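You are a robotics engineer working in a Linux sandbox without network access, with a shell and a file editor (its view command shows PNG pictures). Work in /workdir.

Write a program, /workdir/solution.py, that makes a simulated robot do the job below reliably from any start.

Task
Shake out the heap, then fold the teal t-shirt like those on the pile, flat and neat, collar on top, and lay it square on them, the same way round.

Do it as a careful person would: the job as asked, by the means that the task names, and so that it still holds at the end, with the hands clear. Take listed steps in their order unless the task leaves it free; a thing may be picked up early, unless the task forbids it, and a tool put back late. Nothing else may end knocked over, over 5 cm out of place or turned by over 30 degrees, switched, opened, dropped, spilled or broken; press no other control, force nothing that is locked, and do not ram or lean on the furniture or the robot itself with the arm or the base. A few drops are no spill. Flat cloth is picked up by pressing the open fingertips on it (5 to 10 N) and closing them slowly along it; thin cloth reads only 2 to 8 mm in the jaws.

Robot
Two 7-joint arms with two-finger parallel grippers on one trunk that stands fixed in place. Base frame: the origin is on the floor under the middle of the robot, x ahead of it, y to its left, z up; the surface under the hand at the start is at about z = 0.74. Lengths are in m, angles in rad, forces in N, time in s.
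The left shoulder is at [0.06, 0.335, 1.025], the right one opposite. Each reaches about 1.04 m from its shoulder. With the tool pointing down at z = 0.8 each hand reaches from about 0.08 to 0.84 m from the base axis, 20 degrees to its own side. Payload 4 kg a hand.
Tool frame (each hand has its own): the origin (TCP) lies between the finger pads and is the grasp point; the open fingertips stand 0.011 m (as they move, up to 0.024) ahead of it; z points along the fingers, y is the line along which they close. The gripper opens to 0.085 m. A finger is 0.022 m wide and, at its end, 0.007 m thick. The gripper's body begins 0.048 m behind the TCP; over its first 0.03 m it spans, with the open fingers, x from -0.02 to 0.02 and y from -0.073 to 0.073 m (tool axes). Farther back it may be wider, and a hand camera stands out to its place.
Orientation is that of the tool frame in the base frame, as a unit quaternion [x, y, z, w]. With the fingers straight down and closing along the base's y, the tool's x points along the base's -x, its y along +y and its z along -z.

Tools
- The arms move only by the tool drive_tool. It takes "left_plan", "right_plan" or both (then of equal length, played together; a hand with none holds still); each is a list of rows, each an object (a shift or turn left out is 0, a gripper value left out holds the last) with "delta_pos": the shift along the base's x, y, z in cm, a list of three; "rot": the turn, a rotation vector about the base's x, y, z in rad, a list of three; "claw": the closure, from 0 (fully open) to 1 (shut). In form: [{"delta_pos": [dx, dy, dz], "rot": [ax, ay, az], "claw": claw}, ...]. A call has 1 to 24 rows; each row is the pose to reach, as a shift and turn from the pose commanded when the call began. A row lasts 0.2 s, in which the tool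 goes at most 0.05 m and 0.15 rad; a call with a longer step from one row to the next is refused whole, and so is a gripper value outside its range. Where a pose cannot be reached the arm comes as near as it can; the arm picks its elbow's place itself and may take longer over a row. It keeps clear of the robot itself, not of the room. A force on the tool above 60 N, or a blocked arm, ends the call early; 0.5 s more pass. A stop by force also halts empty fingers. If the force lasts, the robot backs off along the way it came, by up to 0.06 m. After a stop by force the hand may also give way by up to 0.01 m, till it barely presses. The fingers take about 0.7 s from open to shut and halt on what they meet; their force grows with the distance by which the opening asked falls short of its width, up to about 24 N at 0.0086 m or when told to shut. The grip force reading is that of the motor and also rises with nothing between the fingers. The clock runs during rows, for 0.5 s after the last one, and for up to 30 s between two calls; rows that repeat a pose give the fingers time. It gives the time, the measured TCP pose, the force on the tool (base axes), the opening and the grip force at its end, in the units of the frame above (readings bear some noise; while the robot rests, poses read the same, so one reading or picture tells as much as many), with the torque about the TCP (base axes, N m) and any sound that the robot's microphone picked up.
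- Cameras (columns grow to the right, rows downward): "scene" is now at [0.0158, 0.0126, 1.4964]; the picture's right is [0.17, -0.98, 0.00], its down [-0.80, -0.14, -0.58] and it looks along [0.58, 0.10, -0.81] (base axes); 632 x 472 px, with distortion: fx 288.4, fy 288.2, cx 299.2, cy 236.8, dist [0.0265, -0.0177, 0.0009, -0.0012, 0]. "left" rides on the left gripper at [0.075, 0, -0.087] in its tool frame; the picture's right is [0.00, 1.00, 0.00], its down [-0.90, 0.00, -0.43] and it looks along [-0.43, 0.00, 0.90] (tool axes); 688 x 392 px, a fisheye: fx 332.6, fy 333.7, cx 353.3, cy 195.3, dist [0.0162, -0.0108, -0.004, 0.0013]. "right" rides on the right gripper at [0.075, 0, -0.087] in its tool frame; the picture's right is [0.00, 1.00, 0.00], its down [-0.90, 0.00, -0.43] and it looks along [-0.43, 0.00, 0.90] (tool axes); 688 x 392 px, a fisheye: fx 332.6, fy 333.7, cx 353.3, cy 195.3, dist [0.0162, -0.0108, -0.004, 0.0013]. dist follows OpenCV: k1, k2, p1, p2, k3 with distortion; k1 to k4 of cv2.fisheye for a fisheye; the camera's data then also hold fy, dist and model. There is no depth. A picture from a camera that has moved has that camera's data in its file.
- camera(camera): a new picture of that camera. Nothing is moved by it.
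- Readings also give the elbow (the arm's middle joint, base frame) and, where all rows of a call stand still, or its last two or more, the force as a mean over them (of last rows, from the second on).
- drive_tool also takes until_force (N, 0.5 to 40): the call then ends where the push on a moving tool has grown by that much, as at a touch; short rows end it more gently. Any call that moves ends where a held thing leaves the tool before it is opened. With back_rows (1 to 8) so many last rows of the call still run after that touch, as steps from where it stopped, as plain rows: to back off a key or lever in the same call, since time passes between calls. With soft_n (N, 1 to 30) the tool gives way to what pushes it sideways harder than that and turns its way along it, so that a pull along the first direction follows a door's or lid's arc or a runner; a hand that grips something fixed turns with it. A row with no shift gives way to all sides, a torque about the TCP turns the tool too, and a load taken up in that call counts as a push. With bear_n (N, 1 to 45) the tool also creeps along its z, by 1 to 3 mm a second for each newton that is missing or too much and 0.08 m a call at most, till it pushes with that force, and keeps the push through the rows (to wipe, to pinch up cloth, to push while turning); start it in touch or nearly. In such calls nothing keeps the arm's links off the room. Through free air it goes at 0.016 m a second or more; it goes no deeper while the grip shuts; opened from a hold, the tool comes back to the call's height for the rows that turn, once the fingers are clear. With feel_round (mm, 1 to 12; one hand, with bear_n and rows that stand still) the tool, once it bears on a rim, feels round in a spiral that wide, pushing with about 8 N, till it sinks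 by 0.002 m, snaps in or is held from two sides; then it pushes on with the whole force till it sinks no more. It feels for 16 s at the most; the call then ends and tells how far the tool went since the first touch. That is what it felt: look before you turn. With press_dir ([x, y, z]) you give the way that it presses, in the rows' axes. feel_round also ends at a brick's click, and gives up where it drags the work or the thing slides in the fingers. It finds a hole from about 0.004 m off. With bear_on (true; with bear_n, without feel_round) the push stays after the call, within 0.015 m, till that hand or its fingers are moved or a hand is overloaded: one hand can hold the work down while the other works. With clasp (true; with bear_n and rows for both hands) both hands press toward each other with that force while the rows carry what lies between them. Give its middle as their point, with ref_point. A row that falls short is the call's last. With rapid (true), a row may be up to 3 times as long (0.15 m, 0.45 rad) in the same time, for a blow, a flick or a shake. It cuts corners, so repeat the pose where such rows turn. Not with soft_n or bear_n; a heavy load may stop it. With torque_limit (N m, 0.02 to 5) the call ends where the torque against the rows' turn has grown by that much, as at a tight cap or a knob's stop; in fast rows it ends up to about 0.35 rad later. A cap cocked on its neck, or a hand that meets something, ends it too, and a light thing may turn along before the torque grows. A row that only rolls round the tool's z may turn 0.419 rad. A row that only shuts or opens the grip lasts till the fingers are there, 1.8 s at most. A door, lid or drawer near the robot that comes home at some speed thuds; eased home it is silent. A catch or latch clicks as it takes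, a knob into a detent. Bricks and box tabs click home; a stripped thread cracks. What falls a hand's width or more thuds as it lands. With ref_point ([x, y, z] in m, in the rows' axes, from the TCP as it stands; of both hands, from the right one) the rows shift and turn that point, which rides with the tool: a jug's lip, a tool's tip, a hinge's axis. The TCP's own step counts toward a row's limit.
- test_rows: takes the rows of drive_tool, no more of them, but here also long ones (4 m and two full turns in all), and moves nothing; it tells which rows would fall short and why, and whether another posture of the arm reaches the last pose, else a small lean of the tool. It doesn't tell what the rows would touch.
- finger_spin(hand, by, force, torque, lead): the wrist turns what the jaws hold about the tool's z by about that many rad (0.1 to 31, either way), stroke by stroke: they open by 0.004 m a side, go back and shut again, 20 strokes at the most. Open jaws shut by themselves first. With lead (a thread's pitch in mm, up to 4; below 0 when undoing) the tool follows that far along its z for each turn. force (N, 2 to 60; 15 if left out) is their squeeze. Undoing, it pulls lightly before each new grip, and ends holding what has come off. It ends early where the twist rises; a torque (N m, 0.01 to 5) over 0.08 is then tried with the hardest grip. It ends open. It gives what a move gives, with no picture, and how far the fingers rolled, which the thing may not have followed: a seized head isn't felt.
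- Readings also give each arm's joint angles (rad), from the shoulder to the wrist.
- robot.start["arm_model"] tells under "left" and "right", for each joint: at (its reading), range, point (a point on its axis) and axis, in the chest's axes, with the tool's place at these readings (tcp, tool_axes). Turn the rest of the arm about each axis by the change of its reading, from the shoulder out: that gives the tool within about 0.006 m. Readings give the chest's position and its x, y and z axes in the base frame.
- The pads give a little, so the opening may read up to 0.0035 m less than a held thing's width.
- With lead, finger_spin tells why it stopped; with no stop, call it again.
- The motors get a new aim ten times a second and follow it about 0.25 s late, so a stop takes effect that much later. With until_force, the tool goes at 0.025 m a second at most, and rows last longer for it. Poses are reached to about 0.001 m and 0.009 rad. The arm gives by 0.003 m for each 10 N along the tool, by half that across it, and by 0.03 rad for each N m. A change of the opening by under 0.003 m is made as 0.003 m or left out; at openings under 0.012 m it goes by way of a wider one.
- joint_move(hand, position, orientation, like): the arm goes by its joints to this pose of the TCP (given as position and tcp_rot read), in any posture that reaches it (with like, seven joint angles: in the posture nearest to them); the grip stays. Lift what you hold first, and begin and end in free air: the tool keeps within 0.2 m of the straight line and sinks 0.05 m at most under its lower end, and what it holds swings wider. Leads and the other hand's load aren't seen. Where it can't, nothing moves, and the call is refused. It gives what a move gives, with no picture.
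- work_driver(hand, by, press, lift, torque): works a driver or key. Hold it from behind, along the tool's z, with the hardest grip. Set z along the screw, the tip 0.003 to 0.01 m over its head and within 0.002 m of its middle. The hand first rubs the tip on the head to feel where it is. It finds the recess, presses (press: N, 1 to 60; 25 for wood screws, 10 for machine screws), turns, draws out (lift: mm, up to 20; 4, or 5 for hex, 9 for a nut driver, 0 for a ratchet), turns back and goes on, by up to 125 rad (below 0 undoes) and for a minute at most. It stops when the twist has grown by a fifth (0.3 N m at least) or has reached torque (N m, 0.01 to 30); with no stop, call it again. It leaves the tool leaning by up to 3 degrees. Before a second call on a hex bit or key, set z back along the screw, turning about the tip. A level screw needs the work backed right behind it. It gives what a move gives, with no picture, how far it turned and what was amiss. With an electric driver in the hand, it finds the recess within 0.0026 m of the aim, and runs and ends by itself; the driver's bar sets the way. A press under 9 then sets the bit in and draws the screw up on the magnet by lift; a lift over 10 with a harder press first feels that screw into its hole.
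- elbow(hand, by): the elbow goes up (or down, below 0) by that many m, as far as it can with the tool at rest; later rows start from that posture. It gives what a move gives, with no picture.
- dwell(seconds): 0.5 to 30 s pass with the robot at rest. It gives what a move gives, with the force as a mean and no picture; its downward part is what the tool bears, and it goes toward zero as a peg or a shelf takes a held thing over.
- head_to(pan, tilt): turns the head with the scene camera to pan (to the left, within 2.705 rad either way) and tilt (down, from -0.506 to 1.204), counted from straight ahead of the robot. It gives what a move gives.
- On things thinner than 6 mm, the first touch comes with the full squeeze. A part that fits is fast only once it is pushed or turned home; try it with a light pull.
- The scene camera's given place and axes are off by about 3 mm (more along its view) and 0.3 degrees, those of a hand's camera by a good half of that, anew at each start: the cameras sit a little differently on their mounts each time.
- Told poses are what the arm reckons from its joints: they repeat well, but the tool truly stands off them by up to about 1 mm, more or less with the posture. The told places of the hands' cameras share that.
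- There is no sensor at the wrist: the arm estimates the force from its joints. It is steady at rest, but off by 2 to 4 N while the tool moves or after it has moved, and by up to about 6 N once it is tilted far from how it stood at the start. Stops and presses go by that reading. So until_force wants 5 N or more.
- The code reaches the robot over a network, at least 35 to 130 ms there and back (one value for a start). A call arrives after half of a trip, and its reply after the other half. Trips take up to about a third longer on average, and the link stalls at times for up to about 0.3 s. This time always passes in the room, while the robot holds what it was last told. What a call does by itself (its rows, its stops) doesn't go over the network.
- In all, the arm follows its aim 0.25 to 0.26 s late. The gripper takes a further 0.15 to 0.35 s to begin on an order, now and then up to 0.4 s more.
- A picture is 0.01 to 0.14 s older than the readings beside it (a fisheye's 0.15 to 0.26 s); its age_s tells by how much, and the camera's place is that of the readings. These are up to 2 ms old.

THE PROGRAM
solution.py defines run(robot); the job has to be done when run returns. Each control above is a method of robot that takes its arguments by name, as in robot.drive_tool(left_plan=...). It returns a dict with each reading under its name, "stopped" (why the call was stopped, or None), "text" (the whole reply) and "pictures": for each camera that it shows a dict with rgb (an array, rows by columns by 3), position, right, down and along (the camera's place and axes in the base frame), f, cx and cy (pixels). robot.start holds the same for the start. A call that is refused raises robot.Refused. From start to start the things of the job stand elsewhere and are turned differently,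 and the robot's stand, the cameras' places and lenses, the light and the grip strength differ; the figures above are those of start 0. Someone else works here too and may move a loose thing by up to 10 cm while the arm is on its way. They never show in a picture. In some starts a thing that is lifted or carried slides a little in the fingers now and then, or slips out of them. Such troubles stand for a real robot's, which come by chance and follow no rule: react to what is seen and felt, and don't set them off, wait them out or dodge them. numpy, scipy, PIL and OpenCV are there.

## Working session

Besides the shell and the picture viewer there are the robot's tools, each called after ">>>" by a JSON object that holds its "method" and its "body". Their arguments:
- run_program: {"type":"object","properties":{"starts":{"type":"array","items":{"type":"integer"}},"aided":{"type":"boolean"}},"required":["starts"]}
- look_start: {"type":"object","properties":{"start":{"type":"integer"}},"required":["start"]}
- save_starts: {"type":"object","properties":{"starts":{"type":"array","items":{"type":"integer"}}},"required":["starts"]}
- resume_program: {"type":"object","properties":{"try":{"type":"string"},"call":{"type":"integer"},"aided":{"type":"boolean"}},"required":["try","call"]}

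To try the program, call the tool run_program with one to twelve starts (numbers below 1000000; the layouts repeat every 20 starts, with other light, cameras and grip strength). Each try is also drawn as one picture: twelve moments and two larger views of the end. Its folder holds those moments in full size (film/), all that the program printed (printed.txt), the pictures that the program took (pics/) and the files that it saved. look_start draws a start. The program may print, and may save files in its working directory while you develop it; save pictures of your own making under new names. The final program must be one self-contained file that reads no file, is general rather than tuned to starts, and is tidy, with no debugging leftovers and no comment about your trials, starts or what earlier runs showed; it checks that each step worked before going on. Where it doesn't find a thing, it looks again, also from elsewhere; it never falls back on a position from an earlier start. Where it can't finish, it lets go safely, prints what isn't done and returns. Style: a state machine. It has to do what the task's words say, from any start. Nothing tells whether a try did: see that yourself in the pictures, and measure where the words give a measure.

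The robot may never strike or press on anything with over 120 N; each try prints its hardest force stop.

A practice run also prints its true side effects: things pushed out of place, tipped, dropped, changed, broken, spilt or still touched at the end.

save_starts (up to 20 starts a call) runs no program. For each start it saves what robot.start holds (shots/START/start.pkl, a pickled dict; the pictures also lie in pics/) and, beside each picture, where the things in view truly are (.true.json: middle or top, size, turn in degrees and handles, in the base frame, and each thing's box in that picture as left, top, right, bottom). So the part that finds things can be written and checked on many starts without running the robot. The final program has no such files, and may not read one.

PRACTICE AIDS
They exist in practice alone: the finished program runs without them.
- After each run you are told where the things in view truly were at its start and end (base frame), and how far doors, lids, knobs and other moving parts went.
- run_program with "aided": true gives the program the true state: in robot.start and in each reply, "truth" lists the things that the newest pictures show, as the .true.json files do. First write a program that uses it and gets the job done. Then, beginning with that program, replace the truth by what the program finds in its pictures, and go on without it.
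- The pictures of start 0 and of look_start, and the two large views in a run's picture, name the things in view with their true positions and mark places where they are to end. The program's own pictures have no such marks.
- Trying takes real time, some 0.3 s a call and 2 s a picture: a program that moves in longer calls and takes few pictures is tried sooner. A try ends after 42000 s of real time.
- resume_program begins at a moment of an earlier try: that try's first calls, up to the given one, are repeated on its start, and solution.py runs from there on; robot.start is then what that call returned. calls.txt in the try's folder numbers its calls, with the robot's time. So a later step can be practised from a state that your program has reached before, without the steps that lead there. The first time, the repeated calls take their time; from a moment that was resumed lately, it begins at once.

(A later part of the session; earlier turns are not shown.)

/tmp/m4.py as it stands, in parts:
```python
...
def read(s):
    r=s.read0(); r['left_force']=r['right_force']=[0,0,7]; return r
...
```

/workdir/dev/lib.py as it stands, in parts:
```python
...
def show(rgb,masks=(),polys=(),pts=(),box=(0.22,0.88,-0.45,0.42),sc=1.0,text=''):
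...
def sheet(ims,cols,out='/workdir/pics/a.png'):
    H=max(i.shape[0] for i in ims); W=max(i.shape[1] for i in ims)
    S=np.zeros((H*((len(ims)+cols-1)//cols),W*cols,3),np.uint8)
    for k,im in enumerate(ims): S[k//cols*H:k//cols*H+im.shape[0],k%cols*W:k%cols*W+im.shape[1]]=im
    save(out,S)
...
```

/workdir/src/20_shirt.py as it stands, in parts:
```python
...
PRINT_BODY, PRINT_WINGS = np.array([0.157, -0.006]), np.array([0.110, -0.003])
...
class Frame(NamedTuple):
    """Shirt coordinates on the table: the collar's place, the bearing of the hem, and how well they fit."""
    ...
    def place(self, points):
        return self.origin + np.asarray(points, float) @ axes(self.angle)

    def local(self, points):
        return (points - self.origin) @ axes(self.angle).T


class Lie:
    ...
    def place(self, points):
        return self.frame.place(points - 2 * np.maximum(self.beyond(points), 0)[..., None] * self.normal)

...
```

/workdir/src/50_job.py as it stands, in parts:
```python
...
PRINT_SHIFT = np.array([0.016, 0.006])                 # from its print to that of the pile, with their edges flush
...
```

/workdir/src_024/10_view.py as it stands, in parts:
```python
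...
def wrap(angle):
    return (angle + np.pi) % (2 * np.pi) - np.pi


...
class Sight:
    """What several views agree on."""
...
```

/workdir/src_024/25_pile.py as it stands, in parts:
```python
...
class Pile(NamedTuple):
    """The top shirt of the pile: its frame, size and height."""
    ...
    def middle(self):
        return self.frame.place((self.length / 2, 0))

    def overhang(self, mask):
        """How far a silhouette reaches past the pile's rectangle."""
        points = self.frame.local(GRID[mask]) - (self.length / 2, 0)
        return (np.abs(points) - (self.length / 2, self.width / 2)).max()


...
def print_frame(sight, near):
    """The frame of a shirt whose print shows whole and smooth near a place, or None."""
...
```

```bash
cd /workdir; cat src/50_job.py; wc -l src/*.py; diff -r src src_024
```

```text
# ---------------------------------------------------------------- the job

EYE_Z = TABLE_Z + 0.5
WORK_MIDDLE = np.array([0.48, 0.09])
HANDY = Frame(np.array([0.29, 0.0]), np.radians(20))   # a lie at which the two arms keep out of each other's way
PACKAGE_SPAN = 0.124                                   # between the hands on the folded shirt
PACKAGE_HANG = 0.225                                   # a height from which it hangs free
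TAPER = 0.011                                          # the hem is folded narrower: it spreads while it hangs
SLACK = 0.004                                          # what the bend of a fold takes up
PRINT_SHIFT = np.array([0.016, 0.006])                 # from its print to that of the pile, with their edges flush
PATS = ((0.024, 0.016), (0.024, -0.016), (0.07, 0.0), (0.115, 0.0))   # back from the folded end, and across
MOST_STEPS, MOST_TROUBLES, MOST_LAYINGS = 120, 14, 3


class State(enum.Enum):
    SURVEY = enum.auto()
    EXAMINE = enum.auto()
    DRAW_OUT = enum.auto()
    SHAKE_OUT = enum.auto()
    LAY_OUT = enum.auto()
    FOLD_SIDE = enum.auto()
    FOLD_HEM = enum.auto()
    STACK = enum.auto()
    PAT = enum.auto()
    CHECK = enum.auto()
    RECOVER = enum.auto()
    GIVE_UP = enum.auto()
    DONE = enum.auto()


NEXT_FOLD = (State.FOLD_SIDE, State.FOLD_SIDE, State.FOLD_HEM, State.STACK)
HANDLING = (State.DRAW_OUT, State.SHAKE_OUT, State.LAY_OUT, *NEXT_FOLD)


def folding_place(free):
    """The frame nearest to the handy one in which the flat shirt has room all round."""
    room = ndimage.distance_transform_edt(free) * RES
    rim = np.linspace(PATTERN, np.roll(PATTERN, 1, 0), 8).reshape(-1, 2)
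    wanted = np.where(rim[:, 0] < 0.05, 0.028, 0.045)

    def cost(frame):
        cramped = np.maximum(wanted - sample(room, frame.place(rim), 1), 0).max()
        return 4 * cramped + np.linalg.norm(frame.origin - HANDY.origin) + 0.3 * abs(frame.angle - HANDY.angle)

    shifts = np.arange(-0.06, 0.061, 0.01)
    return min((Frame(HANDY.origin + shift, HANDY.angle + turn) for shift in itertools.product(shifts, shifts)
                for turn in (-0.1, -0.05, 0, 0.05, 0.1)), key=cost)


class Job:
    """The state machine. Each state is a method that returns the next state."""

    def __init__(self, robot):
        self.arms = Folder(robot)
        self.pile = None
        self.place = None                     # where the shirt is folded
        self.sight = self.mask = None         # the newest look at the shirt, and its silhouette there
        self.lie = self.frame = None
        self.on_pile = False
        self.shaken = False
        self.folds = {}
        self.layings = 0
        self.troubles = []
        self.setbacks = 0                     # troubles since the last step with the shirt that went through

    # ------------------------------------------------------------ looking

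    def look_over(self, x, y):
        self.arms.part()
        return self.arms.look_from({hand: np.array([x, y + 0.13 * SIDE[hand], EYE_Z]) for hand in HANDS})

    def look_at_pile(self, middle):
        """The picture from straight above, and the height of the print that lies on top (or None)."""
        self.arms.aim_cameras({hand: np.array([0.6, 0.13 * SIDE[hand], EYE_Z - 0.1]) for hand in HANDS})
        eye = np.r_[middle - (0.02, 0), TABLE_Z + 0.38]
        pictures = self.arms.look_from({"right": eye, "left": eye + (-0.04, 0.26, 0.04)})
        return pictures[0], print_height(pictures, middle)

    def measure_pile(self, middle):
        """Tells whether the pile stands near this place."""
        picture, top = self.look_at_pile(middle)
        sight = top and Sight([picture], top)
        pile = sight and print_frame(sight, middle) and folded_shirt(sight)
        self.pile = pile or self.pile
        return bool(pile)

    def pile_has_moved(self):
        footprint = self.pile.footprint()
        bare = self.sight.everywhere([view.masks["bare"] for view in self.sight.views])
        return area(footprint & morph(bare, cv2.MORPH_OPEN, 0.004)) > 0.1 * area(footprint)

    def follow_pile(self):
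        """A glance of the scene camera while the hands are full. Tells whether the pile has been moved."""
        frame = print_frame(Sight([self.arms.picture("scene")], self.pile.top), self.pile.middle())
        if not frame or np.linalg.norm(frame.place(PRINT_BODY) - self.pile.frame.place(PRINT_BODY)) < 0.025:
            return False
        self.pile = self.pile._replace(frame=frame)
        return True

    def see_shirt(self, pictures):
        """Finds the shirt on the table and tells whether all of it is in view."""
        self.sight, self.on_pile = Sight(pictures, TABLE_Z + 0.004 + 0.002 * len(self.folds)), False
        parts = [part for part in blobs(self.sight.cloth & ~grow(self.pile.footprint(), 0.016), 0.008)
                 if TABLE_EDGE_X < centroid(part)[0] < FAR_X]
        self.mask = ndimage.binary_fill_holes(parts[0]) if parts else None
        return bool(parts) and not (grow(self.mask, 0.006) & ~self.sight.seen).any()

    def find_shirt(self):
        pictures = []
        for x, y in ((0.45, 0.08), (0.66, 0.02), (0.38, 0.2)):
            pictures += self.look_over(x, y)
            if self.see_shirt(pictures):
                return

    def ready_to_fold(self):
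        """Whether the shirt lies face down at its place with the folds made so far; finds its frame."""
        self.frame = align(self.mask, folded_shape(**self.folds), (self.frame if self.folds else self.place).angle)
        in_place = (np.linalg.norm(self.frame.origin - self.place.origin) < 0.04
                    and abs(wrap(self.frame.angle - self.place.angle)) < 0.15)
        return ((self.folds or in_place) and area(self.sight.anywhere("orange") & self.mask) < 0.0003
                and lies_flat(self.mask, self.frame, self.folds))

    def free_tips(self):
        """The pointed ends of the shirt that lie on the table, clear of the pile: position and outward direction."""
        on_table = self.mask & (GRID[..., 0] > TABLE_EDGE_X + 0.005)
        spread = (self.lie or self.arms.let_go_at) and on_table.any()
        tips = corners(on_table, 18) if spread else flat_tips(self.sight, self.mask)
        beside_pile = grow(self.pile.footprint(), 0.03)
        return [tip[:2] for tip in tips if tip[0][0] < FAR_X and not sample(beside_pile, tip[0])[0]]

    def just_held(self, tip):
        return any(np.linalg.norm(tip[0] - place) < 0.07 for place in self.arms.let_go_at)

    def free_end(self, point, within):
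        """The tip at which this end of the pattern lies alone, or None."""
        for tip in sorted(self.free_tips(), key=lambda tip: np.linalg.norm(tip[0] - self.lie.place(point)))[:1]:
            distance = np.linalg.norm(tip[0] - self.lie.place(point))
            if (distance < within and self.lie.depth(point) < 0.005) or (distance < 0.09 and self.just_held(tip)):
                return tip
        return None

    def hem_is_free(self):
        """Whether both corners of the hem lie alone, and far enough apart for a hand at each."""
        apart = np.linalg.norm(np.subtract(*self.lie.place(HEM_CORNERS)))
        return apart > 0.2 and all(self.lie.depth(corner) < 0.005 and self.free_end(corner, 0.04)
                                   for corner in HEM_CORNERS)

    def open_ends(self):
        """Pairs of ends of a recognised shirt that lie alone; held by these, it hangs with its hem free."""
        sleeves, hem = ([self.free_end(point, 0.06) for point in points] for points in (SLEEVE_TIPS, HEM_CORNERS))
        return [pair for pair in (sleeves, *zip(sleeves, hem)) if all(pair)]

    def far_ends(self):
        """Pairs of tips, the farthest apart first, but not the pair that was last held."""
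        pairs = [pair for pair in itertools.combinations(self.free_tips(), 2) if not all(map(self.just_held, pair))]
        return sorted(pairs, key=lambda pair: -np.linalg.norm(pair[0][0] - pair[1][0]))

    # ------------------------------------------------------------ moves that several states share

    def grasp(self, grips, clear=0.025):
        """Pinches the cloth, unless a look from close by shows that it has been moved."""
        self.arms.hover(grips, clear)
        view = View(self.arms.picture(next(iter(grips))), self.sight.z)
        inner = morph(self.mask, cv2.MORPH_ERODE, 0.008)
        if area(inner & view.masks["bare"]) > 0.001 + 0.15 * area(inner & view.masks["teal"]):
            raise Trouble("the shirt has been moved")
        self.arms.pinch(grips)

    def trail_sideways(self, hold):
        """Lays the shirt down across the robot's front, where either hand can take either end of it."""
        end, way = np.array([max(0.28 + hold.span / 2, 0.46), 0.24]), np.array([0.0, 1.0])
        start = end - 0.40 * way
        self.arms.move(hold.ways(*((start + (WORK_MIDDLE - start) * (1 - share), TABLE_Z + HANG - 0.03 * share,
                                    -share * np.pi / 2) for share in np.linspace(0, 1, 5)[1:])))
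        self.arms.trail(hold, end, -np.pi / 2, way, HANG - 0.03, 0.40, last=(0, -0.45))

    def trail_alone(self, hand):
        """Draws the shirt that one hand holds out in a line across the robot's front."""
        self.arms.park(HANDS[1 - HANDS.index(hand)])
        hold, top, way = Hold(0.0, {hand: 0.0}), TABLE_Z + 0.47, np.array([0.0, SIDE[hand]])
        end, lean = np.array([0.43, 0.06]) + 0.2 * way, (0.3, 0.3)
        self.arms.move(hold.ways((self.arms.pose(hand).xy, TABLE_Z + 0.3), (WORK_MIDDLE, top, 0.0, lean),
                                 (end - 0.42 * way, top, 0.0, lean)))
        self.arms.trail(hold, end, 0.0, way, 0.44, 0.42, first=lean)
        self.folds = {}

    # ------------------------------------------------------------ states

    def survey(self):
        """Finds and measures the pile."""
        self.arms.go_home()
        self.place = None
        pictures = self.look_over(0.44, 0.03)
        for x, y in ((0.66, 0.0), (0.55, -0.12), (0.6, 0.22)):
            pictures = pictures[-2:] + self.look_over(x, y)
            pile = folded_shirt(Sight(pictures, TABLE_Z + 0.035))
            if pile and self.measure_pile(pile.middle()):
                return State.EXAMINE
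        raise Trouble("the pile is nowhere to be seen")

    def examine(self):
        """Looks how the shirt lies and picks the next step."""
        self.find_shirt()
        if self.pile_has_moved():
            return State.SURVEY
        if self.mask is None:
            self.troubles.append("the shirt isn't on the table")
            return State.CHECK
        if self.place is None:
            bare = morph(self.sight.anywhere("bare"), cv2.MORPH_OPEN, 0.01)
            self.place = folding_place((bare | grow(self.mask, 0.02) | ~self.sight.seen) & ~self.pile.footprint())
        if self.setbacks > 2:
            return State.DRAW_OUT
        go_on = self.shaken and self.setbacks < 2
        while self.folds and not self.ready_to_fold():
            self.folds.popitem()
        if self.folds or (go_on and self.ready_to_fold()):
            return NEXT_FOLD[len(self.folds)]
        self.lie = recognise(self.mask)
        if self.lie.match < 0.85:
            self.lie = None
        elif go_on and self.hem_is_free():
            return State.LAY_OUT
        return State.SHAKE_OUT

    def draw_out(self):
        """One hand takes the shirt by an end, or else from above, and draws it out over the table."""
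        tips = [] if self.on_pile or self.setbacks > 3 else self.free_tips()
        tips = [tip for tip in tips if not self.just_held(tip)]
        if tips:
            point, outward = max(tips, key=lambda tip: np.linalg.norm(tip[0] - centroid(self.mask)))
            grip = tip_grip(point, outward, 0.0)
        else:
            thickness = ndimage.distance_transform_edt(self.mask)
            point = GRID[np.unravel_index(thickness.argmax(), CELLS)] + 0.02 * heading(2.4 * len(self.troubles))
            grip = Grip(Pose(point, (self.pile.top if self.on_pile else TABLE_Z) + 0.025, 0.0, gap=0.05), point)
        hand, other = HANDS if point[1] > WORK_MIDDLE[1] else HANDS[::-1]
        self.arms.park(other)
        self.grasp({hand: grip}, clear=0.1)
        self.trail_alone(hand)
        return State.EXAMINE

    def shake_out(self):
        """Lifts the shirt by two ends, pulls it taut, shakes it and trails it onto the table."""
        pairs = self.open_ends() if self.lie else []
        if not pairs:
            self.see_shirt(self.sight.pictures + self.look_over(0.66, 0.02))
            pairs = [] if self.mask is None else self.far_ends()
        if not pairs or np.linalg.norm(pairs[0][0][0] - pairs[0][1][0]) < 0.18:
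            return State.EXAMINE if self.mask is None else State.DRAW_OUT
        ends = dict(zip(HANDS, sorted(pairs[0], key=lambda tip: -tip[0][1])))
        self.grasp({hand: tip_grip(*tip, 0.9 * SIDE[hand]) for hand, tip in ends.items()}, clear=0.1)
        now = self.arms.poses()
        left, right = now["left"].xy, now["right"].xy
        hold, top = Hold(np.linalg.norm(left - right), CAMERAS_OUT), TABLE_Z + HANG
        halfway = hold.poses((left + right) / 4 + WORK_MIDDLE / 2, TABLE_Z + 0.2, facing_of(left, right) / 2)
        self.arms.move(in_turn({hand: pose.but(z=pose.z + 0.05) for hand, pose in now.items()},
                               {hand: pose.but(turn=(now[hand].turn + CAMERAS_OUT[hand]) / 2)
                                for hand, pose in halfway.items()}, hold.poses(WORK_MIDDLE, top)))
        hold = self.arms.stretch(hold, WORK_MIDDLE, top, most=0.49)
        self.arms.shake(hold, WORK_MIDDLE, top)
        self.shaken = True
        self.trail_sideways(hold)
        return State.EXAMINE

    def lay_out(self):
        """Takes the hem by its corners and lays the shirt out face down, collar toward the robot."""
        ends = []
        for corner in HEM_CORNERS:
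            inside = corner - 0.025 * np.sign(corner)
            down, out = (self.lie.direction(inside, way) for way in ((1, 0), (0, np.sign(corner[1]))))
            point = snap(self.mask, self.lie.place(corner), down + out)
            if point is None:
                self.lie = None
                return State.SHAKE_OUT
            ends.append((point, down, out))
        if face_up(self.sight, self.mask, self.lie):
            ends.reverse()
        right_way = abs(facing_of(ends[0][0], ends[1][0])) < np.radians(110)
        if not right_way:
            ends.reverse()
        facing = facing_of(ends[0][0], ends[1][0])
        grips, turns = {}, {}
        for hand, (point, down, out) in zip(HANDS, ends):
            grips[hand] = upright_grip(point - 0.009 * out, -down, 0.5 * SIDE[hand] if abs(facing) < 0.7 else 0.0)
            turns[hand] = CAMERAS_OUT[hand] * np.sign(heading(grips[hand].start.turn) @ out)
        self.grasp(grips)
        hold, top = Hold(0.27, turns), TABLE_Z + HANG
        middle = (grips["left"].end + grips["right"].end) / 2
        goal = self.place.angle if right_way else 0.0
        self.arms.move(hold.ways((middle, TABLE_Z + 0.08, facing), (middle, TABLE_Z + 0.18, (facing + goal) / 2),
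                                 (WORK_MIDDLE, top, goal)))
        if not right_way:
            self.trail_sideways(hold)
            return State.EXAMINE
        way, end = heading(goal), self.place.place((LENGTH - 0.016, 0))
        run = (end[0] - 0.205) / way[0]
        self.arms.move(hold.ways((end - (run - 0.1) * way, top, goal, (-0.15, -0.15)),
                                 (end - run * way, top, goal, (-0.25, -0.25))))
        self.arms.move(hold.ways((end - run * way, TABLE_Z + 0.34, goal, (-0.25, -0.25))))
        self.arms.trail(hold, end, goal, way, 0.34, run, first=(-0.2, -0.2))
        return State.EXAMINE

    def fold_side(self):
        """Folds one side in, by its sleeve and its corner of the hem, so that the collar stays in the middle."""
        name = "right" if self.folds else "left"
        frame, side, half = self.frame, SIDE[name], self.pile.width / 2 - 0.001
        out = side * axes(frame.angle)[1]
        hem = edge(self.mask, frame, (1, 0), *sorted((0.09 * side, 0.13 * side)))
        corner = frame.place((hem - 0.012, side * edge(self.mask, frame, (0, side), hem - 0.035, hem - 0.01)))
        sleeve = snap(self.mask, frame.place((0.1, 0.2 * side)), out, 0.06)
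        if sleeve is None:
            raise Trouble("a sleeve is hidden")
        grips = {"left": upright_grip(corner, -out, 0.0), "right": upright_grip(sleeve - 0.003 * out, -out, 0.0)}
        creases = {"left": half - TAPER, "right": half + SLACK + 0.55 * side * collar_offset(self.mask, frame)}
        self.grasp(grips)
        self.folds[name] = half
        self.arms.fold_over({hand: frame.place(frame.local(grip.end) * (1, -1) + (0, 2 * side * creases[hand]))
                             for hand, grip in grips.items()}, TABLE_Z + 0.014, lean=0.3)
        return State.EXAMINE

    def fold_hem(self):
        """Folds the hem up to the shoulders."""
        frame, across = self.frame, {hand: SIDE[hand] * PACKAGE_SPAN / 2 for hand in HANDS}
        hem = edge(self.mask, frame, (1, 0), -0.07, 0.07)
        self.grasp({hand: upright_grip(frame.place((hem, across[hand])), -heading(frame.angle), CAMERAS_OUT[hand],
                                       TABLE_Z + 0.008) for hand in HANDS})
        self.folds["length"] = self.pile.length + 0.004
        self.arms.fold_over({hand: frame.place((0.034, across[hand])) for hand in HANDS}, TABLE_Z + 0.022, lean=0.0)
        return State.EXAMINE

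    def stacking_way(self):
        """The hold, facing and two ends of the way on which the package is trailed onto the pile.

        The right hand rolls as far as the wall demands, and the left one far enough to leave it room.
        """
        facing = wrap(self.pile.frame.angle - np.pi)
        ends = self.pile.frame.place([(-0.017, 0), (self.pile.length - 0.024, 0)])
        for roll in np.arange(0, 0.47, 0.02):
            hold = Hold(PACKAGE_SPAN, CAMERAS_OUT, (max(0.54, roll + 0.1), roll))
            poses = [hold.poses(*self.arms.station(hold, end, self.pile.top + height, facing, 0.3))["right"]
                     for end in ends for height in (0.16, PACKAGE_HANG)]
            if all(min(pose.eye()[1] - 0.062, pose.behind(WRIST)[1] - 0.07) > WALL_Y for pose in poses):
                break
        return hold, facing, *ends

    def stack(self):
        """Lifts the package by its folded end and trails it onto the pile, which turns it print up."""
        if not self.measure_pile(self.pile.middle()):
            return State.SURVEY
        arms, frame, top, high = self.arms, self.frame, self.pile.top, self.pile.top + PACKAGE_HANG
        hold, facing, start, end = self.stacking_way()
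        fold = frame.place((edge(self.mask, frame, (1, 0), -0.05, 0.05), 0))
        self.grasp({hand: edge_grip(pose, -heading(frame.angle), depth=0.025)
                    for hand, pose in hold.poses(fold, TABLE_Z + 0.02, frame.angle, (-0.1, -0.1)).items()})
        arms.move(hold.ways((frame.place((0.14, 0)), TABLE_Z + 0.1, frame.angle),
                            (frame.place((0.1, 0)), high, frame.angle)))
        arms.move(hold.ways(*(arms.station(hold, point, high, facing) for point in (self.pile.middle(), start))))
        if self.follow_pile():
            hold, facing, start, end = self.stacking_way()
            arms.move(hold.ways(arms.station(hold, start, high, facing)))
        back = -heading(facing)
        arms.move(hold.ways(arms.station(hold, start, top + 0.16, facing)))
        arms.move(hold.ways(arms.station(hold, start + 0.05 * back, top + 0.135, facing, 0.2),
                            arms.station(hold, end - 0.06 * back, top + 0.055, facing, 0.3),
                            arms.station(hold, end, top + 0.035, facing, 0.3)))
        arms.release(HANDS, back)
        self.layings += 1
        return State.PAT

    def pat(self):
        """Pats the shirt flat on the pile, from its folded end toward the collar."""
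        frame = self.pile.frame
        self.arms.park("left")
        for back, across in PATS:
            above = Pose(frame.place((self.pile.length - back, across)), self.pile.top + 0.065,
                         wrap(frame.angle - np.pi), gap=0.07)
            self.arms.move({"right": [above]})
            self.arms.press({"right": above.but(z=self.pile.top + 0.012)})
            self.arms.move({"right": [above]})
        return State.CHECK

    def check(self):
        """Looks whether the shirt lies smooth and square on the pile, print up; if not, it is done anew."""
        pile = self.pile
        picture, top = self.look_at_pile(pile.middle())
        self.sight = Sight([picture], pile.top + 0.015)
        parts = [part for part in blobs(self.sight.cloth, 0.02) if (part & pile.footprint()).any()]
        if not parts:
            return State.SURVEY
        self.mask, self.on_pile = parts[0], True
        untouched = top is not None and abs(top - pile.top) < 0.007
        if untouched or area(self.mask & ~grow(pile.footprint(), 0.016)) > 0.015:
            return State.EXAMINE
        frame = top and print_frame(Sight([picture], top), pile.middle())
        if frame and len(self.folds) == 3:
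            offset = np.abs(pile.frame.local(frame.place(PRINT_BODY + PRINT_SHIFT)) - PRINT_BODY).max()
            turn = abs(wrap(frame.angle - pile.frame.angle))
            if offset < 0.022 and turn < 0.16 and pile.overhang(self.mask) < 0.021:
                return State.DONE
        return State.DRAW_OUT if self.layings < MOST_LAYINGS else State.GIVE_UP

    def put_down(self):
        """Lays down whatever the hands still hold, and opens them."""
        lifted = [hand for hand in HANDS if hand in self.arms.holding and self.arms.pose(hand).z > TABLE_Z + 0.1]
        self.arms.release([hand for hand in HANDS if hand not in lifted[-1:]])
        if lifted:
            self.trail_alone(lifted[-1])

    def recover(self):
        self.put_down()
        return State.EXAMINE if self.pile else State.SURVEY

    def give_up(self):
        """Says what isn't done, lets go and lifts the hands clear."""
        stages = ("shaken out", "folded", "laid neat and square on the pile")
        undone = stages[0 if not self.shaken else 1 if len(self.folds) < 3 else 2:]
        reason = self.troubles[-1] if len(self.troubles) >= MOST_TROUBLES else "trying again didn't help"
        print(f"Not done: the shirt isn't {' nor '.join(undone)} ({reason}).")
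        for step in (self.put_down, lambda: self.arms.release(HANDS), lambda: self.look_over(0.45, 0.08)):
            try:
                step()
            except Trouble as trouble:
                print(f"While letting go: {trouble}.")
        return State.DONE

    def run(self):
        state, steps = State.SURVEY, 0
        while state is not State.DONE:
            steps += 1
            if len(self.troubles) >= MOST_TROUBLES or (steps > MOST_STEPS and state not in (State.PAT, State.CHECK)):
                state = State.GIVE_UP
            try:
                last, state = state, getattr(self, state.name.lower())()
                if last in HANDLING and state not in HANDLING:
                    self.setbacks = 0
            except Trouble as trouble:
                self.troubles.append(str(trouble))
                self.setbacks += 1
                state = State.RECOVER


def run(robot):
    Job(robot).run()
   27 src/00_head.py
  188 src/10_view.py
  248 src/20_shirt.py
   64 src/25_pile.py
  190 src/30_motion.py
  173 src/40_cloth.py
  444 src/50_job.py
 1334 total
diff -r src/00_head.py src_024/00_head.py
5c5
< the package turns print up and is patted flat. After every step the hand cameras look how the shirt lies.
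---
> the package turns print up. After every step the hand cameras look how the shirt lies.
diff -r src/20_shirt.py src_024/20_shirt.py
204,212d203
< def collar_offset(mask, frame):
<     """How far the collar's middle lies to the left of the frame's axis; zero where its two ends don't show."""
<     ends = [snap(mask, frame.place((0, 0.056 * side)), (-1, 0.1 * side) @ axes(frame.angle)) for side in (1, -1)]
<     if any(end is None for end in ends):
<         return 0.0
<     left, right = frame.local(np.array(ends))[:, 1]
<     return (left + right) / 2 if 0.08 < left - right < 0.11 else 0.0
< 
< 
diff -r src/40_cloth.py src_024/40_cloth.py
95,102d94
<     def press(self, poses):
<         """Sets the fingertips down at these poses and goes on until they bear on what lies there."""
<         self.move(in_turn(poses), pace=0.03)
<         for _ in range(4):
<             self.drive([self.poses(poses)] * 3, bear_n=PRESS)
<             if all(self.reading[f"{hand}_force"][2] > PRESS / 2 for hand in poses):
<                 break
< 
105c97,101
<         self.press({hand: grip.start for hand, grip in grips.items()})
---
>         self.move({hand: [grip.start] for hand, grip in grips.items()}, pace=0.03)
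>         for _ in range(4):
>             self.drive([self.poses(grips)] * 3, bear_n=PRESS)
>             if all(self.reading[f"{hand}_force"][2] > PRESS / 2 for hand in grips):
>                 break
diff -r src/50_job.py src_024/50_job.py
11d10
< PATS = ((0.024, 0.016), (0.024, -0.016), (0.07, 0.0), (0.115, 0.0))   # back from the folded end, and across
24d22
<     PAT = enum.auto()
305c303
<         """Folds one side in, by its sleeve and its corner of the hem, so that the collar stays in the middle."""
---
>         """Folds one side in, by its sleeve and its corner of the hem."""
315c313
<         creases = {"left": half - TAPER, "right": half + SLACK + 0.55 * side * collar_offset(self.mask, frame)}
---
>         creases = {"left": half - TAPER, "right": half + SLACK}
338c336
<         ends = self.pile.frame.place([(-0.017, 0), (self.pile.length - 0.024, 0)])
---
>         ends = self.pile.frame.place([(-0.015, 0), (self.pile.length - 0.022, 0)])
369,380d366
<         return State.PAT
< 
<     def pat(self):
<         """Pats the shirt flat on the pile, from its folded end toward the collar."""
<         frame = self.pile.frame
<         self.arms.park("left")
<         for back, across in PATS:
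<             above = Pose(frame.place((self.pile.length - back, across)), self.pile.top + 0.065,
<                          wrap(frame.angle - np.pi), gap=0.07)
<             self.arms.move({"right": [above]})
<             self.arms.press({"right": above.but(z=self.pile.top + 0.012)})
<             self.arms.move({"right": [above]})
431c417
<             if len(self.troubles) >= MOST_TROUBLES or (steps > MOST_STEPS and state not in (State.PAT, State.CHECK)):
---
>             if len(self.troubles) >= MOST_TROUBLES or (steps > MOST_STEPS and state is not State.CHECK):
```

```bash
cd /workdir; cat dev/judge.py; cat dev/x9.py; cat dev/tail.py; ls runs/030_start619 runs/030_start619/pics | head -150
```

```text
import sys,glob,json
exec(open('/workdir/dev/lib.py').read())
P=json.load(open('/workdir/dev/piles.json'))
ims=[]
for r in sys.argv[1:]:
    n=int(r.split('start')[1]); x,y,a=P[str(n%20)]
    fr=Frame(np.array([x,y])+0.0995*heading(a),a+np.pi); pile=Pile(fr,0.18,0.199,0.781)
    pics=[load_pic(sorted(glob.glob(f'/workdir/runs/{r}/pics/*_{c}.png'))[-1]) for c in ('right','left')]
    s=Sight(pics[:1],0.797); m=[b for b in blobs(s.cloth,0.02) if (b&pile.footprint()).any()][0]
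    L=fr.local(GRID[m])-(0.0995,0); lo,hi=L.min(0),L.max(0)
    (c,wh,ang)=cv2.minAreaRect((GRID[m]*1000).astype(np.float32))
    core=morph(m,cv2.MORPH_OPEN,0.025); k=np.array([[edge(m,fr,w,*b)] for w,b in (((-1,0),(-.07,.07)),((1,0),(-.07,.07)),((0,-1),(.03,.17)),((0,1),(.03,.17)))])[:,0]
    Q=fr.local(GRID[m]); stick=max((-Q[:,0]).max()-k[0],Q[:,0].max()-k[1],(-Q[:,1]).max()-k[2],Q[:,1].max()-k[3])
    top=print_height(pics,np.array([x,y])); pf=top and print_frame(Sight(pics[:1],top),np.array([x,y]))
    t='size %.1f x %.1f edges %s\nout %.1f fill %.2f turn %.0f'%(100*(hi-lo)[1],100*(hi-lo)[0],np.round(100*np.r_[-lo-(0.0995,0.09),hi-(0.0995,0.09)],1),100*stick,area(m)/(wh[0]*wh[1]*1e-6),np.degrees(wrap(pf.angle-fr.angle)) if pf else np.nan)
    print(r,t.replace('\n',' '))
    rect=fr.place([(0,-.09),(0,.09),(.199,.09),(.199,-.09)])
    ims.append(show(s.views[0].rgb,polys=[rect],box=(x-0.16,x+0.16,y-0.16,y+0.16),text=r+'\n'+t))
    px=project(pics[1],np.array([[x,y,0.78]]))[0].astype(int); im=np.pad(pics[1]['rgb'],((100,100),(100,100),(0,0)))[px[1]+20:px[1]+180,px[0]+20:px[0]+180]
    ims.append(cv2.resize(im,(320,320),interpolation=cv2.INTER_CUBIC))
sheet(ims,6)
def side_view(job):
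    arms, pile = job.arms, job.pile; m = pile.middle()
    arms.move({'right': [Pose(np.array([0.36, -0.32]), pile.top + 0.18, 0.0, gap=OPEN)]})
    d = unit((0.15, -1))
    p = Pose(m - 0.15 * d, pile.top + 0.025, bearing(d), d * 1.05, OPEN)
    arms.move({'left': [p.but(z=p.z + 0.1, lean=p.lean / 2), p]}); arms.picture('left')
    arms.move({'left': [p.but(z=p.z + 0.1, lean=p.lean / 2), Pose(np.array([0.5, 0.2]), 1.0, 0.0, gap=OPEN)]})

def run(robot):
    trace(); job = Job(Spy(robot)); inner = Job.pat
    def pat(self):
        def state(tag):
            log('STATE', tag, [{k: t[k] for k in ('top_z', 'centre', 'neck', 'corners')} for t in robot.camera(camera='scene').get('truth', []) + robot.camera(camera='left').get('truth', []) if t['name'].startswith('teal')][:1])
        state('before'); out = inner(self); state('after'); return out
    Job.pat = pat
    try:
        job.run(); log('troubles', job.troubles)
        if job.layings: log('overhang', job.pile.overhang(job.mask)); side_view(job)
    except Exception:
        log(traceback.format_exc())


# ================================================================ development tail
import os, re, time, pickle, traceback
np.set_printoptions(precision=3, suppress=True, linewidth=220)
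T0 = time.time()
def log(*a):
    with open('log.txt', 'a') as f: print(*a, file=f)
def startno():
    return int(re.search(r'start(\d+)', os.getcwd()).group(1))
class Spy:
    def __init__(s, robot): s.r = robot; s.start = robot.start; s.Refused = robot.Refused; s.n = 0; s.tr = None
    def __getattr__(s, name):
        def call(**kw):
            rep = getattr(s.r, name)(**kw)
            if name != 'camera':
                s.n += 1
                who = [f.name for f in traceback.extract_stack() if f.name not in ('call', 'drive', 'move', '<module>')][-1]
                log('#%d %s/%s t=%.1f' % (s.n, who, name[:5], rep['time']), *['%s p%s F%s o%.4f g%.0f ey%.2f j7 %.1f' % (h[0].upper(), np.array(rep[h+'_position']), np.round(rep[h+'_force']), rep[h+'_opening'], rep[h+'_gripper_force'], rep[h+'_elbow'][1], rep[h+'_joint angles'][6]) for h in HANDS], 'real %.0f' % (time.time() - T0))
                if rep['stopped']: log('   !! stopped', rep['stopped'][:150])
                for l in rep['text'].split('\n'):
                    if any(k in l for k in ('short', 'leant', 'sound', 'heard', 'posture')): log('   !!', l[:200])
            for t in rep.get('truth', []) or []:
                if isinstance(t, dict) and t['name'].startswith('teal'):
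                    line = '    truth own %s neck %s top %s open %s centre %s corners %s' % tuple(t.get(k) for k in ('own_corners', 'neck', 'top_z', 'lies_open', 'centre', 'corners'))
                    if line != s.tr: log(line); s.tr = line
            return rep
        return call
def snapshot(job, tag):
    if job.sight is None: return log('== %s' % tag, job.pile)
    job.count = getattr(job, 'count', 0) + 1
    keep = {k: getattr(job, k) for k in ('pile', 'place', 'frame', 'shaken', 'folds')}
    log('== %s' % tag, keep, 'lie', None if job.lie is None else (job.lie.values, round(job.lie.match, 3)))
    pickle.dump({'pictures': job.sight.pictures, 'mask': job.mask, 'frame': None if job.frame is None else tuple(job.frame), 'lie': None if job.lie is None else job.lie.values, 'tag': tag,
                 'pile': job.pile and (tuple(job.pile.frame), *job.pile[1:]), 'place': job.place and tuple(job.place), 'folds': dict(job.folds), 'z': job.sight.z}, open('s%02d.pkl' % job.count, 'wb'))
def traced(name):
    inner = getattr(Job, name)
    def outer(self):
        try:
            out = inner(self); log('-> ', out.name); return out
        except Trouble as e:
            log('TROUBLE in', name, e); raise
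        finally:
            snapshot(self, 'after ' + name)
    setattr(Job, name, outer)
def trace():
    for st in State:
        if hasattr(Job, st.name.lower()): traced(st.name.lower())
def watch(*names):
    for name in names:
        def wrap_(inner):
            def outer(self, *a, **k):
                out = inner(self, *a, **k); self.robot.camera(camera='scene'); return out
            return outer
        setattr(Folder, name, wrap_(getattr(Folder, name)))
runs/030_start619:
calls.txt
film
film.png
log.txt
pics
printed.txt
s01.pkl
s02.pkl
s03.pkl
s04.pkl
s05.pkl
s06.pkl
s07.pkl
s08.pkl
s09.pkl
s10.pkl
s11.pkl
s12.pkl
s13.pkl
s14.pkl
s15.pkl
s16.pkl
s17.pkl
s18.pkl
s19.pkl
s20.pkl
s21.pkl
s22.pkl
s23.pkl
s24.pkl
s25.pkl
s26.pkl
s27.pkl
s28.pkl
s29.pkl
s30.pkl
s31.pkl
s32.pkl
s33.pkl
s34.pkl
s35.pkl
s36.pkl
s37.pkl
s38.pkl
s39.pkl
s40.pkl
s41.pkl
s42.pkl
s43.pkl
s44.pkl
s45.pkl
s46.pkl
solution.py

runs/030_start619/pics:
000_left.json
000_left.png
000_right.json
000_right.png
000_scene.json
000_scene.png
006_left.json
006_left.png
007_right.json
007_right.png
010_left.json
010_left.png
011_right.json
011_right.png
014_right.json
014_right.png
015_left.json
015_left.png
018_left.json
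018_left.png
019_right.json
019_right.png
021_left.json
021_left.png
022_right.json
022_right.png
025_left.json
025_left.png
045_left.json
045_left.png
046_right.json
046_right.png
048_left.json
048_left.png
064_left.json
064_left.png
065_right.json
065_right.png
067_left.json
067_left.png
078_left.json
078_left.png
079_right.json
079_right.png
082_left.json
082_left.png
093_left.json
093_left.png
094_right.json
094_right.png
096_left.json
096_left.png
107_left.json
107_left.png
108_right.json
108_right.png
111_right.json
111_right.png
112_left.json
112_left.png
116_left.json
116_left.png
127_scene.json
127_scene.png
131_scene.json
131_scene.png
132_left.json
132_left.png
156_scene.json
156_scene.png
157_left.json
157_left.png
160_right.json
160_right.png
161_left.json
161_left.png
164_right.json
164_right.png
177_left.json
177_left.png
178_right.json
178_right.png
180_left.json
180_left.png
181_right.json
181_right.png
183_left.json
183_left.png
200_left.json
200_left.png
201_right.json
201_right.png
205_left.json
205_left.png
```

```bash
cd /workdir; cat src/40_cloth.py src/25_pile.py
```

```text
# ---------------------------------------------------------------- handling cloth

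HOVER = 0.04
PRESS = 7.0
HANG = 0.39                                   # a height from which the whole shirt hangs free
CAMERAS_OUT = {hand: SIDE[hand] * np.pi / 2 for hand in HANDS}
PARKING = {"left": np.array([0.5, 0.45]), "right": np.array([0.62, -0.32])}


class Grip(NamedTuple):
    """Where the open fingers are set down, and where they meet."""

    start: Pose
    end: np.ndarray


def turn_across(axis, wanted):
    """The hand's turn, near the wanted one, at which its fingers close along an axis."""
    return wanted + wrap(2 * (bearing(axis) + np.pi / 2 - wanted)) / 2


def edge_grip(pose, inward, depth=0.02, margin=0.013):
    """For a pose on the cloth's edge: one finger stays on the cloth while the other sweeps the edge against it."""
    return Grip(pose.but(xy=pose.xy + (depth - margin) / 2 * inward, gap=depth + margin), pose.xy + depth * inward)


def upright_grip(point, inward, turn, z=TABLE_Z + 0.005):
    return edge_grip(Pose(point, z, turn_across(inward, turn)), inward)


def tip_grip(point, outward, turn):
    """The fingers close on a pointed end from both sides."""
    start = Pose(point - 0.014 * outward, TABLE_Z + 0.006, turn_across(outward[::-1] * (1, -1), turn), gap=0.045)
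    return Grip(start, start.xy)


class Hold(NamedTuple):
    """Cloth between the hands: their distance, each one's turn while they face ahead, and its roll to the right."""

    span: float
    turns: dict
    rolls: tuple = (0.0, 0.0)

    def poses(self, centre, z, facing=0.0, leans=(0.0, 0.0)):
        """The leans, left and right, are toward the way the hands face."""
        ahead, left = axes(facing)
        return {hand: Pose(centre + SIDE[hand] * self.span / 2 * left, z, self.turns[hand] + facing, -roll * left)
                .tilted(lean * ahead) for hand, roll, lean in zip(HANDS, self.rolls, leans) if hand in self.turns}

    def ways(self, *stations):
        return in_turn(*(self.poses(*station) for station in stations))


def in_turn(*poses):
    """Each hand's way through a series of poses of all hands."""
    return {hand: [step[hand] for step in poses] for hand in poses[0]}


def facing_of(left, right):
    """The way that two hands at these places face."""
    return wrap(bearing(left - right) - np.pi / 2)


def crossing(poses):
    """The hand nearer to the robot, and how far to its own side it has to go to be out from under the other arm."""
    near, far = sorted(poses, key=lambda hand: poses[hand].xy[0])
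    ahead, aside = poses[far].xy - poses[near].xy
    room = poses[near].xy[1] - WALL_Y - 0.16 if near == "right" else np.inf
    return near, max(0.0, min(0.22 + SIDE[near] * aside, 0.25, room)) if ahead > 0.08 else 0.0


class Folder(Arms):
    """The ways in which the hands pick up, shake, lay and fold cloth."""

    def poses(self, hands=HANDS):
        return {hand: self.pose(hand) for hand in hands}

    def station(self, hold, centre, z, facing, least=0.0):
        """A place for a hold, both hands leaning alike and no more than they must to reach it."""
        for lean in np.arange(least, 1.3, 0.02):
            if all(self.reaches(hand, pose) for hand, pose in hold.poses(centre, z, facing, (lean, lean)).items()):
                return centre, z, facing, (lean, lean)
        raise Trouble("a place is out of the arms' reach")

    def hover(self, grips, clear):
        """Brings the open fingers over their grips; a hand that must pass under the other arm comes in low."""
        above = {hand: grip.start.but(z=grip.start.z + HOVER) for hand, grip in grips.items()}
        aside = {hand: pose.but(z=pose.z + clear) for hand, pose in above.items()}
        if len(grips) == 2:
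            near, depth = crossing(above)
            aside[near] = aside[near].but(xy=above[near].xy + (0, SIDE[near] * depth))
        self.move(in_turn(aside, above))
        self.raise_elbows(grips)

    def press(self, poses):
        """Sets the fingertips down at these poses and goes on until they bear on what lies there."""
        self.move(in_turn(poses), pace=0.03)
        for _ in range(4):
            self.drive([self.poses(poses)] * 3, bear_n=PRESS)
            if all(self.reading[f"{hand}_force"][2] > PRESS / 2 for hand in poses):
                break

    def pinch(self, grips):
        """Presses the fingertips on the cloth, closes them along it and checks that they hold it."""
        self.press({hand: grip.start for hand, grip in grips.items()})
        down = self.poses(grips)
        shut = {hand: pose.but(xy=grips[hand].end, gap=0.0) for hand, pose in down.items()}
        rows = [{hand: pose.toward(shut[hand], step / 4).but(gap=pose.gap * (1 - step / 5))
                 for hand, pose in down.items()} for step in (1, 2, 3, 4)]
        if self.drive(rows + [shut] * 2, bear_n=PRESS):
            self.drive([{hand: self.pose(hand).but(xy=pose.xy, gap=0.0) for hand, pose in shut.items()}] * 3)
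        self.holding, self.let_go_at = set(grips), []
        self.move({hand: [pose.but(z=pose.z + 0.008)] for hand, pose in self.poses(grips).items()})

    def release(self, hands, away=np.zeros(2), gap=0.03):
        """Opens the fingers and draws them off the cloth's edge, then up."""
        self.holding -= set(hands)
        self.move({hand: [pose.but(gap=gap), pose.but(gap=gap, xy=pose.xy + 0.012 * away, z=pose.z + 0.02),
                          pose.but(gap=gap, xy=pose.xy + 0.02 * away, z=pose.z + HOVER + 0.01)]
                   for hand, pose in self.poses(hands).items()})

    def part(self):
        """Takes a hand that is under the other arm out to its own side."""
        near, depth = crossing(self.poses())
        if depth > 0.1:
            pose = self.pose(near)
            self.move({near: [pose.but(xy=pose.xy + (0, SIDE[near] * depth), lean=np.zeros(2))]})

    def park(self, hand):
        """Takes an empty hand out of the other one's way."""
        self.part()
        self.move({hand: [Pose(PARKING[hand], TABLE_Z + 0.3, 0.0, gap=0.03)]})
        self.raise_elbows([hand])

    def stretch(self, hold, centre, z, most):
        """Parts the hands until the cloth between them is taut."""
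        stopped = self.drive(self.rows(hold._replace(span=most).ways((centre, z))), until_force=6)
        self.check_grips()
        now = self.poses()
        return hold._replace(span=np.linalg.norm(now["left"].xy - now["right"].xy) - (0.035 if stopped else 0.02))

    def shake(self, hold, centre, z):
        rest = hold.poses(centre, z)
        flicks = [hold.poses(centre + (0.03 * way, 0), z + 0.045 * way) for way in (1, -1) * 4]
        self.move(in_turn(rest))
        self.move(in_turn(*flicks, *[rest] * 4), pace=0.14, rapid=True)

    def trail(self, hold, end, facing, way, height, run, first=(0, 0), last=(0, 0)):
        """Draws the hanging cloth along a way while lowering it, so that it trails out flat, and lets go."""
        self.move(hold.ways((end - (run - 0.06) * way, TABLE_Z + height - 0.02, facing, first),
                            (end - 0.06 * way, TABLE_Z + 0.04, facing, last), (end, TABLE_Z + 0.008, facing, last)))
        self.release(hold.turns, way)
        self.let_go_at = [pose.xy for pose in self.poses(hold.turns).values()]

    def fold_over(self, landings, z, lean):
        """Carries the held edge over in an arc to where it is to land and lets go; back again if a hand loses it."""
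        starts, ways = self.poses(landings), {}
        for hand, start in starts.items():
            across = landings[hand] - start.xy
            ways[hand] = [start.but(xy=start.xy + across * (1 - np.cos(angle)) / 2,
                                    z=start.z + (z - start.z) * angle / np.pi
                                    + 0.43 * np.linalg.norm(across) * np.sin(angle),
                                    lean=-lean * unit(across) * angle / np.pi)
                          for angle in np.linspace(0, np.pi, 9)[1:]]
        try:
            self.move(ways, pace=0.035)
        except Trouble:
            if len(self.holding) == 1:
                self.move({hand: way[-2::-1] + [starts[hand]] for hand, way in ways.items()}, pace=0.035)
            raise
        self.release(landings, unit(across), gap=0.022)


# ---------------------------------------------------------------- the pile

class Pile(NamedTuple):
    """The top shirt of the pile: its frame, size and height."""

    frame: Frame
    width: float
    length: float
    top: float

    def footprint(self):
        return fill(self.frame.place(folded_shape(self.width / 2, self.width / 2, self.length)))

    def middle(self):
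        return self.frame.place((self.length / 2, 0))

    def overhang(self, mask):
        """How far a silhouette reaches past the pile's rectangle."""
        points = self.frame.local(GRID[mask]) - (self.length / 2, 0)
        return (np.abs(points) - (self.length / 2, self.width / 2)).max()


def print_height(pictures, near):
    """The height at which the views of the print near a place come together, or None."""
    z, rays, spots = TABLE_Z + 0.045, [], []
    for view in Sight(pictures, z).views:
        wings = view.masks["white"] & view.cloth & around(near, 0.11)
        if area(wings) > 0.001 and not (grow(wings, 0.008) & ~view.seen).any():
            spots.append(centroid(wings))
            rays.append((view.eye[:2] - spots[-1]) / (view.eye[2] - z))
    if len(rays) < 2:
        return None
    rays, spots = rays - np.mean(rays, 0), spots - np.mean(spots, 0)
    return z - (rays * spots).sum() / (rays * rays).sum()


def print_frame(sight, near):
    """The frame of a shirt whose print shows whole and smooth near a place, or None."""
    body, wings = (morph(sight.anywhere(name) & sight.cloth & around(near, 0.2), cv2.MORPH_OPEN, 0.002)
                   for name in ("orange", "white"))
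    if not all(0.0018 < area(part) < 0.004 for part in (body, wings)):
        return None
    down, wanted = centroid(body) - centroid(wings), PRINT_BODY - PRINT_WINGS
    if abs(np.linalg.norm(down) - np.linalg.norm(wanted)) > 0.008:
        return None
    angle = wrap(bearing(down) - bearing(wanted))
    return Frame(centroid(body) - PRINT_BODY @ axes(angle), angle)


def folded_shirt(sight):
    """The folded shirt in sight that lies print up most neatly, or None."""
    found = []
    for part in blobs(sight.cloth, 0.02):
        body, wings = sight.anywhere("orange") & part, sight.anywhere("white") & part
        if area(body) > 0.0008 and area(wings) > 0.001 and area(part) < 0.06:
            frame = align(part, folded_shape(0.083, 0.083, 0.188), bearing(centroid(body) - centroid(wings)))
            if frame.match > 0.85:
                left, right = (edge(part, frame, (0, side), 0.05, 0.15) for side in (1, -1))
                end = edge(part, frame, (1, 0), -0.05, 0.05)
                frame = frame._replace(origin=frame.place((0, (left - right) / 2)))
                found.append(Pile(frame, left + right, end, sight.z))
    return max(found, key=lambda pile: pile.frame.match, default=None)
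```

```bash
cd /workdir; cat dev/lib.py | head -50; cat > /tmp/t14.py <<'E'
import sys,glob,json,pickle
exec(open('/workdir/dev/lib.py').read())
r=sys.argv[1]
ims=[]
for f in sorted(glob.glob(f'/workdir/runs/{r}/s*.pkl')):
    d=pickle.load(open(f,'rb'))
    if d['tag']=='after check':
        pl=d['pile']; pile=Pile(Frame(*pl[0]),*pl[1:])
        pic=d['pictures'][0]
        print(f,pile, d['folds'])
        print('overhang',pile.overhang(d['mask']))
        s=Sight([pic],pile.top+0.015)
        x,y=pile.middle()
        rect=pile.frame.place([(0,-pile.width/2),(0,pile.width/2),(pile.length,pile.width/2),(pile.length,-pile.width/2)])
        for top in (0.80,0.805,0.81):
            fr=print_frame(Sight([pic],top),pile.middle())
            if fr: print(top, pile.frame.local(fr.place(PRINT_BODY + PRINT_SHIFT)) - PRINT_BODY, wrap(fr.angle-pile.frame.angle))
            else: print(top,None)
        ims.append(cv2.resize(show(s.views[0].rgb,polys=[rect],box=(x-0.16,x+0.16,y-0.16,y+0.16),text=f[-7:]),None,fx=2,fy=2))
sheet(ims,2)
E
python /tmp/t14.py 030_start619
```

```text
import sys,glob; sys.path.insert(0,'/workdir/dev')
from geo import load_pic,save
for _f in sorted(glob.glob('/workdir/src/[0-7]*.py')): exec(compile(open(_f).read(),_f,'exec'))
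np.set_printoptions(precision=3,suppress=True,linewidth=180)
def show(rgb,masks=(),polys=(),pts=(),box=(0.22,0.88,-0.45,0.42),sc=1.0,text=''):
    im=cv2.resize(rgb,None,fx=2,fy=2,interpolation=cv2.INTER_CUBIC)
    cols=[(255,0,0),(0,0,255),(255,0,255),(255,255,0),(0,0,0),(255,255,255)]
    px=lambda P:np.round((np.asarray(P)-ORIGIN)[...,::-1]/RES*2+0.5).astype(np.int32)
    for k,m in enumerate(masks):
        c,_=cv2.findContours(cv2.resize(m.astype(np.uint8),None,fx=2,fy=2,interpolation=cv2.INTER_NEAREST),cv2.RETR_LIST,cv2.CHAIN_APPROX_NONE); cv2.drawContours(im,c,-1,cols[k%6],1)
    for k,p in enumerate(polys):
        if len(p): cv2.polylines(im,[px(p)],True,cols[(k+len(masks))%6],1)
    for p in pts: cv2.circle(im,tuple(int(v) for v in px(p)),4,(255,0,0),-1)
    a=px([box[0],box[2]]); b=px([box[1],box[3]])
    im=np.ascontiguousarray(im[a[1]:b[1],a[0]:b[0]][::-1,::-1])
    if sc!=1: im=cv2.resize(im,None,fx=sc,fy=sc,interpolation=cv2.INTER_AREA if sc<1 else cv2.INTER_CUBIC)
    for k,t in enumerate(text.split('\n')): cv2.putText(im,t,(3,13+14*k),0,0.42,(255,255,255),3); cv2.putText(im,t,(3,13+14*k),0,0.42,(0,0,0),1)
    return im
def sheet(ims,cols,out='/workdir/pics/a.png'):
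    H=max(i.shape[0] for i in ims); W=max(i.shape[1] for i in ims)
    S=np.zeros((H*((len(ims)+cols-1)//cols),W*cols,3),np.uint8)
    for k,im in enumerate(ims): S[k//cols*H:k//cols*H+im.shape[0],k%cols*W:k%cols*W+im.shape[1]]=im
    save(out,S)
def blend(s):
    w=np.array([v.seen*(1e-3+np.exp(-np.linalg.norm(GRID-v.eye[:2],axis=-1)**2/0.01)) for v in s.views])[...,None]
    return ((w*np.array([v.rgb for v in s.views])).sum(0)/(w.sum(0)+1e-9)).astype(np.uint8)

_lp=load_pic
def load_pic(f):
    p=_lp(f)
    if p['model']=='fisheye' and 'tool_rot' not in p:
        C=np.array([p['right'],p['down'],p['along']]).T; T=np.array([[0,1,0],[-0.9018,0,-0.4321],[-0.4321,0,0.9018]]).T
        R=Rotation.from_matrix(C@T.T); p['tool_rot']=R.as_quat(); p['tool_position']=p['position']-R.apply([0.075,0,-0.087])
    try: p['table']=table_colour(p)
    except Trouble: p['table']=np.array([0.12,-0.17,5.0])
    return p
/workdir/runs/030_start619/s14.pkl Pile(frame=Frame(origin=array([ 0.682, -0.231]), angle=np.float64(-2.6316659489385317), match=np.float64(0.9465875370919882)), width=0.16658917773646745, length=0.18596296844205007, top=np.float64(0.7814379661411381)) {'left': 0.08159667698226217, 'right': 0.08159667698226217, 'length': 0.191572425299427}
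overhang 0.028017462629588624
0.8 [0.021 0.012] -0.06084718902803754
0.805 [0.02  0.011] -0.056138310260275937
0.81 [0.019 0.011] -0.06632091043191535
/workdir/runs/030_start619/s46.pkl Pile(frame=Frame(origin=array([ 0.682, -0.231]), angle=np.float64(-2.6336574018993475), match=np.float64(0.9413864921154418)), width=0.16578171362642308, length=0.18591670318367, top=np.float64(0.7822648482357909)) {'left': 0.08229458886823372, 'right': 0.08229458886823372, 'length': 0.18996296844205007}
overhang 0.011560325834423804
0.8 [-0.016 -0.005] -0.04997221065843371
0.805 [-0.016 -0.005] -0.040811870738484135
0.81 [-0.016 -0.005] -0.047789972107160406
```

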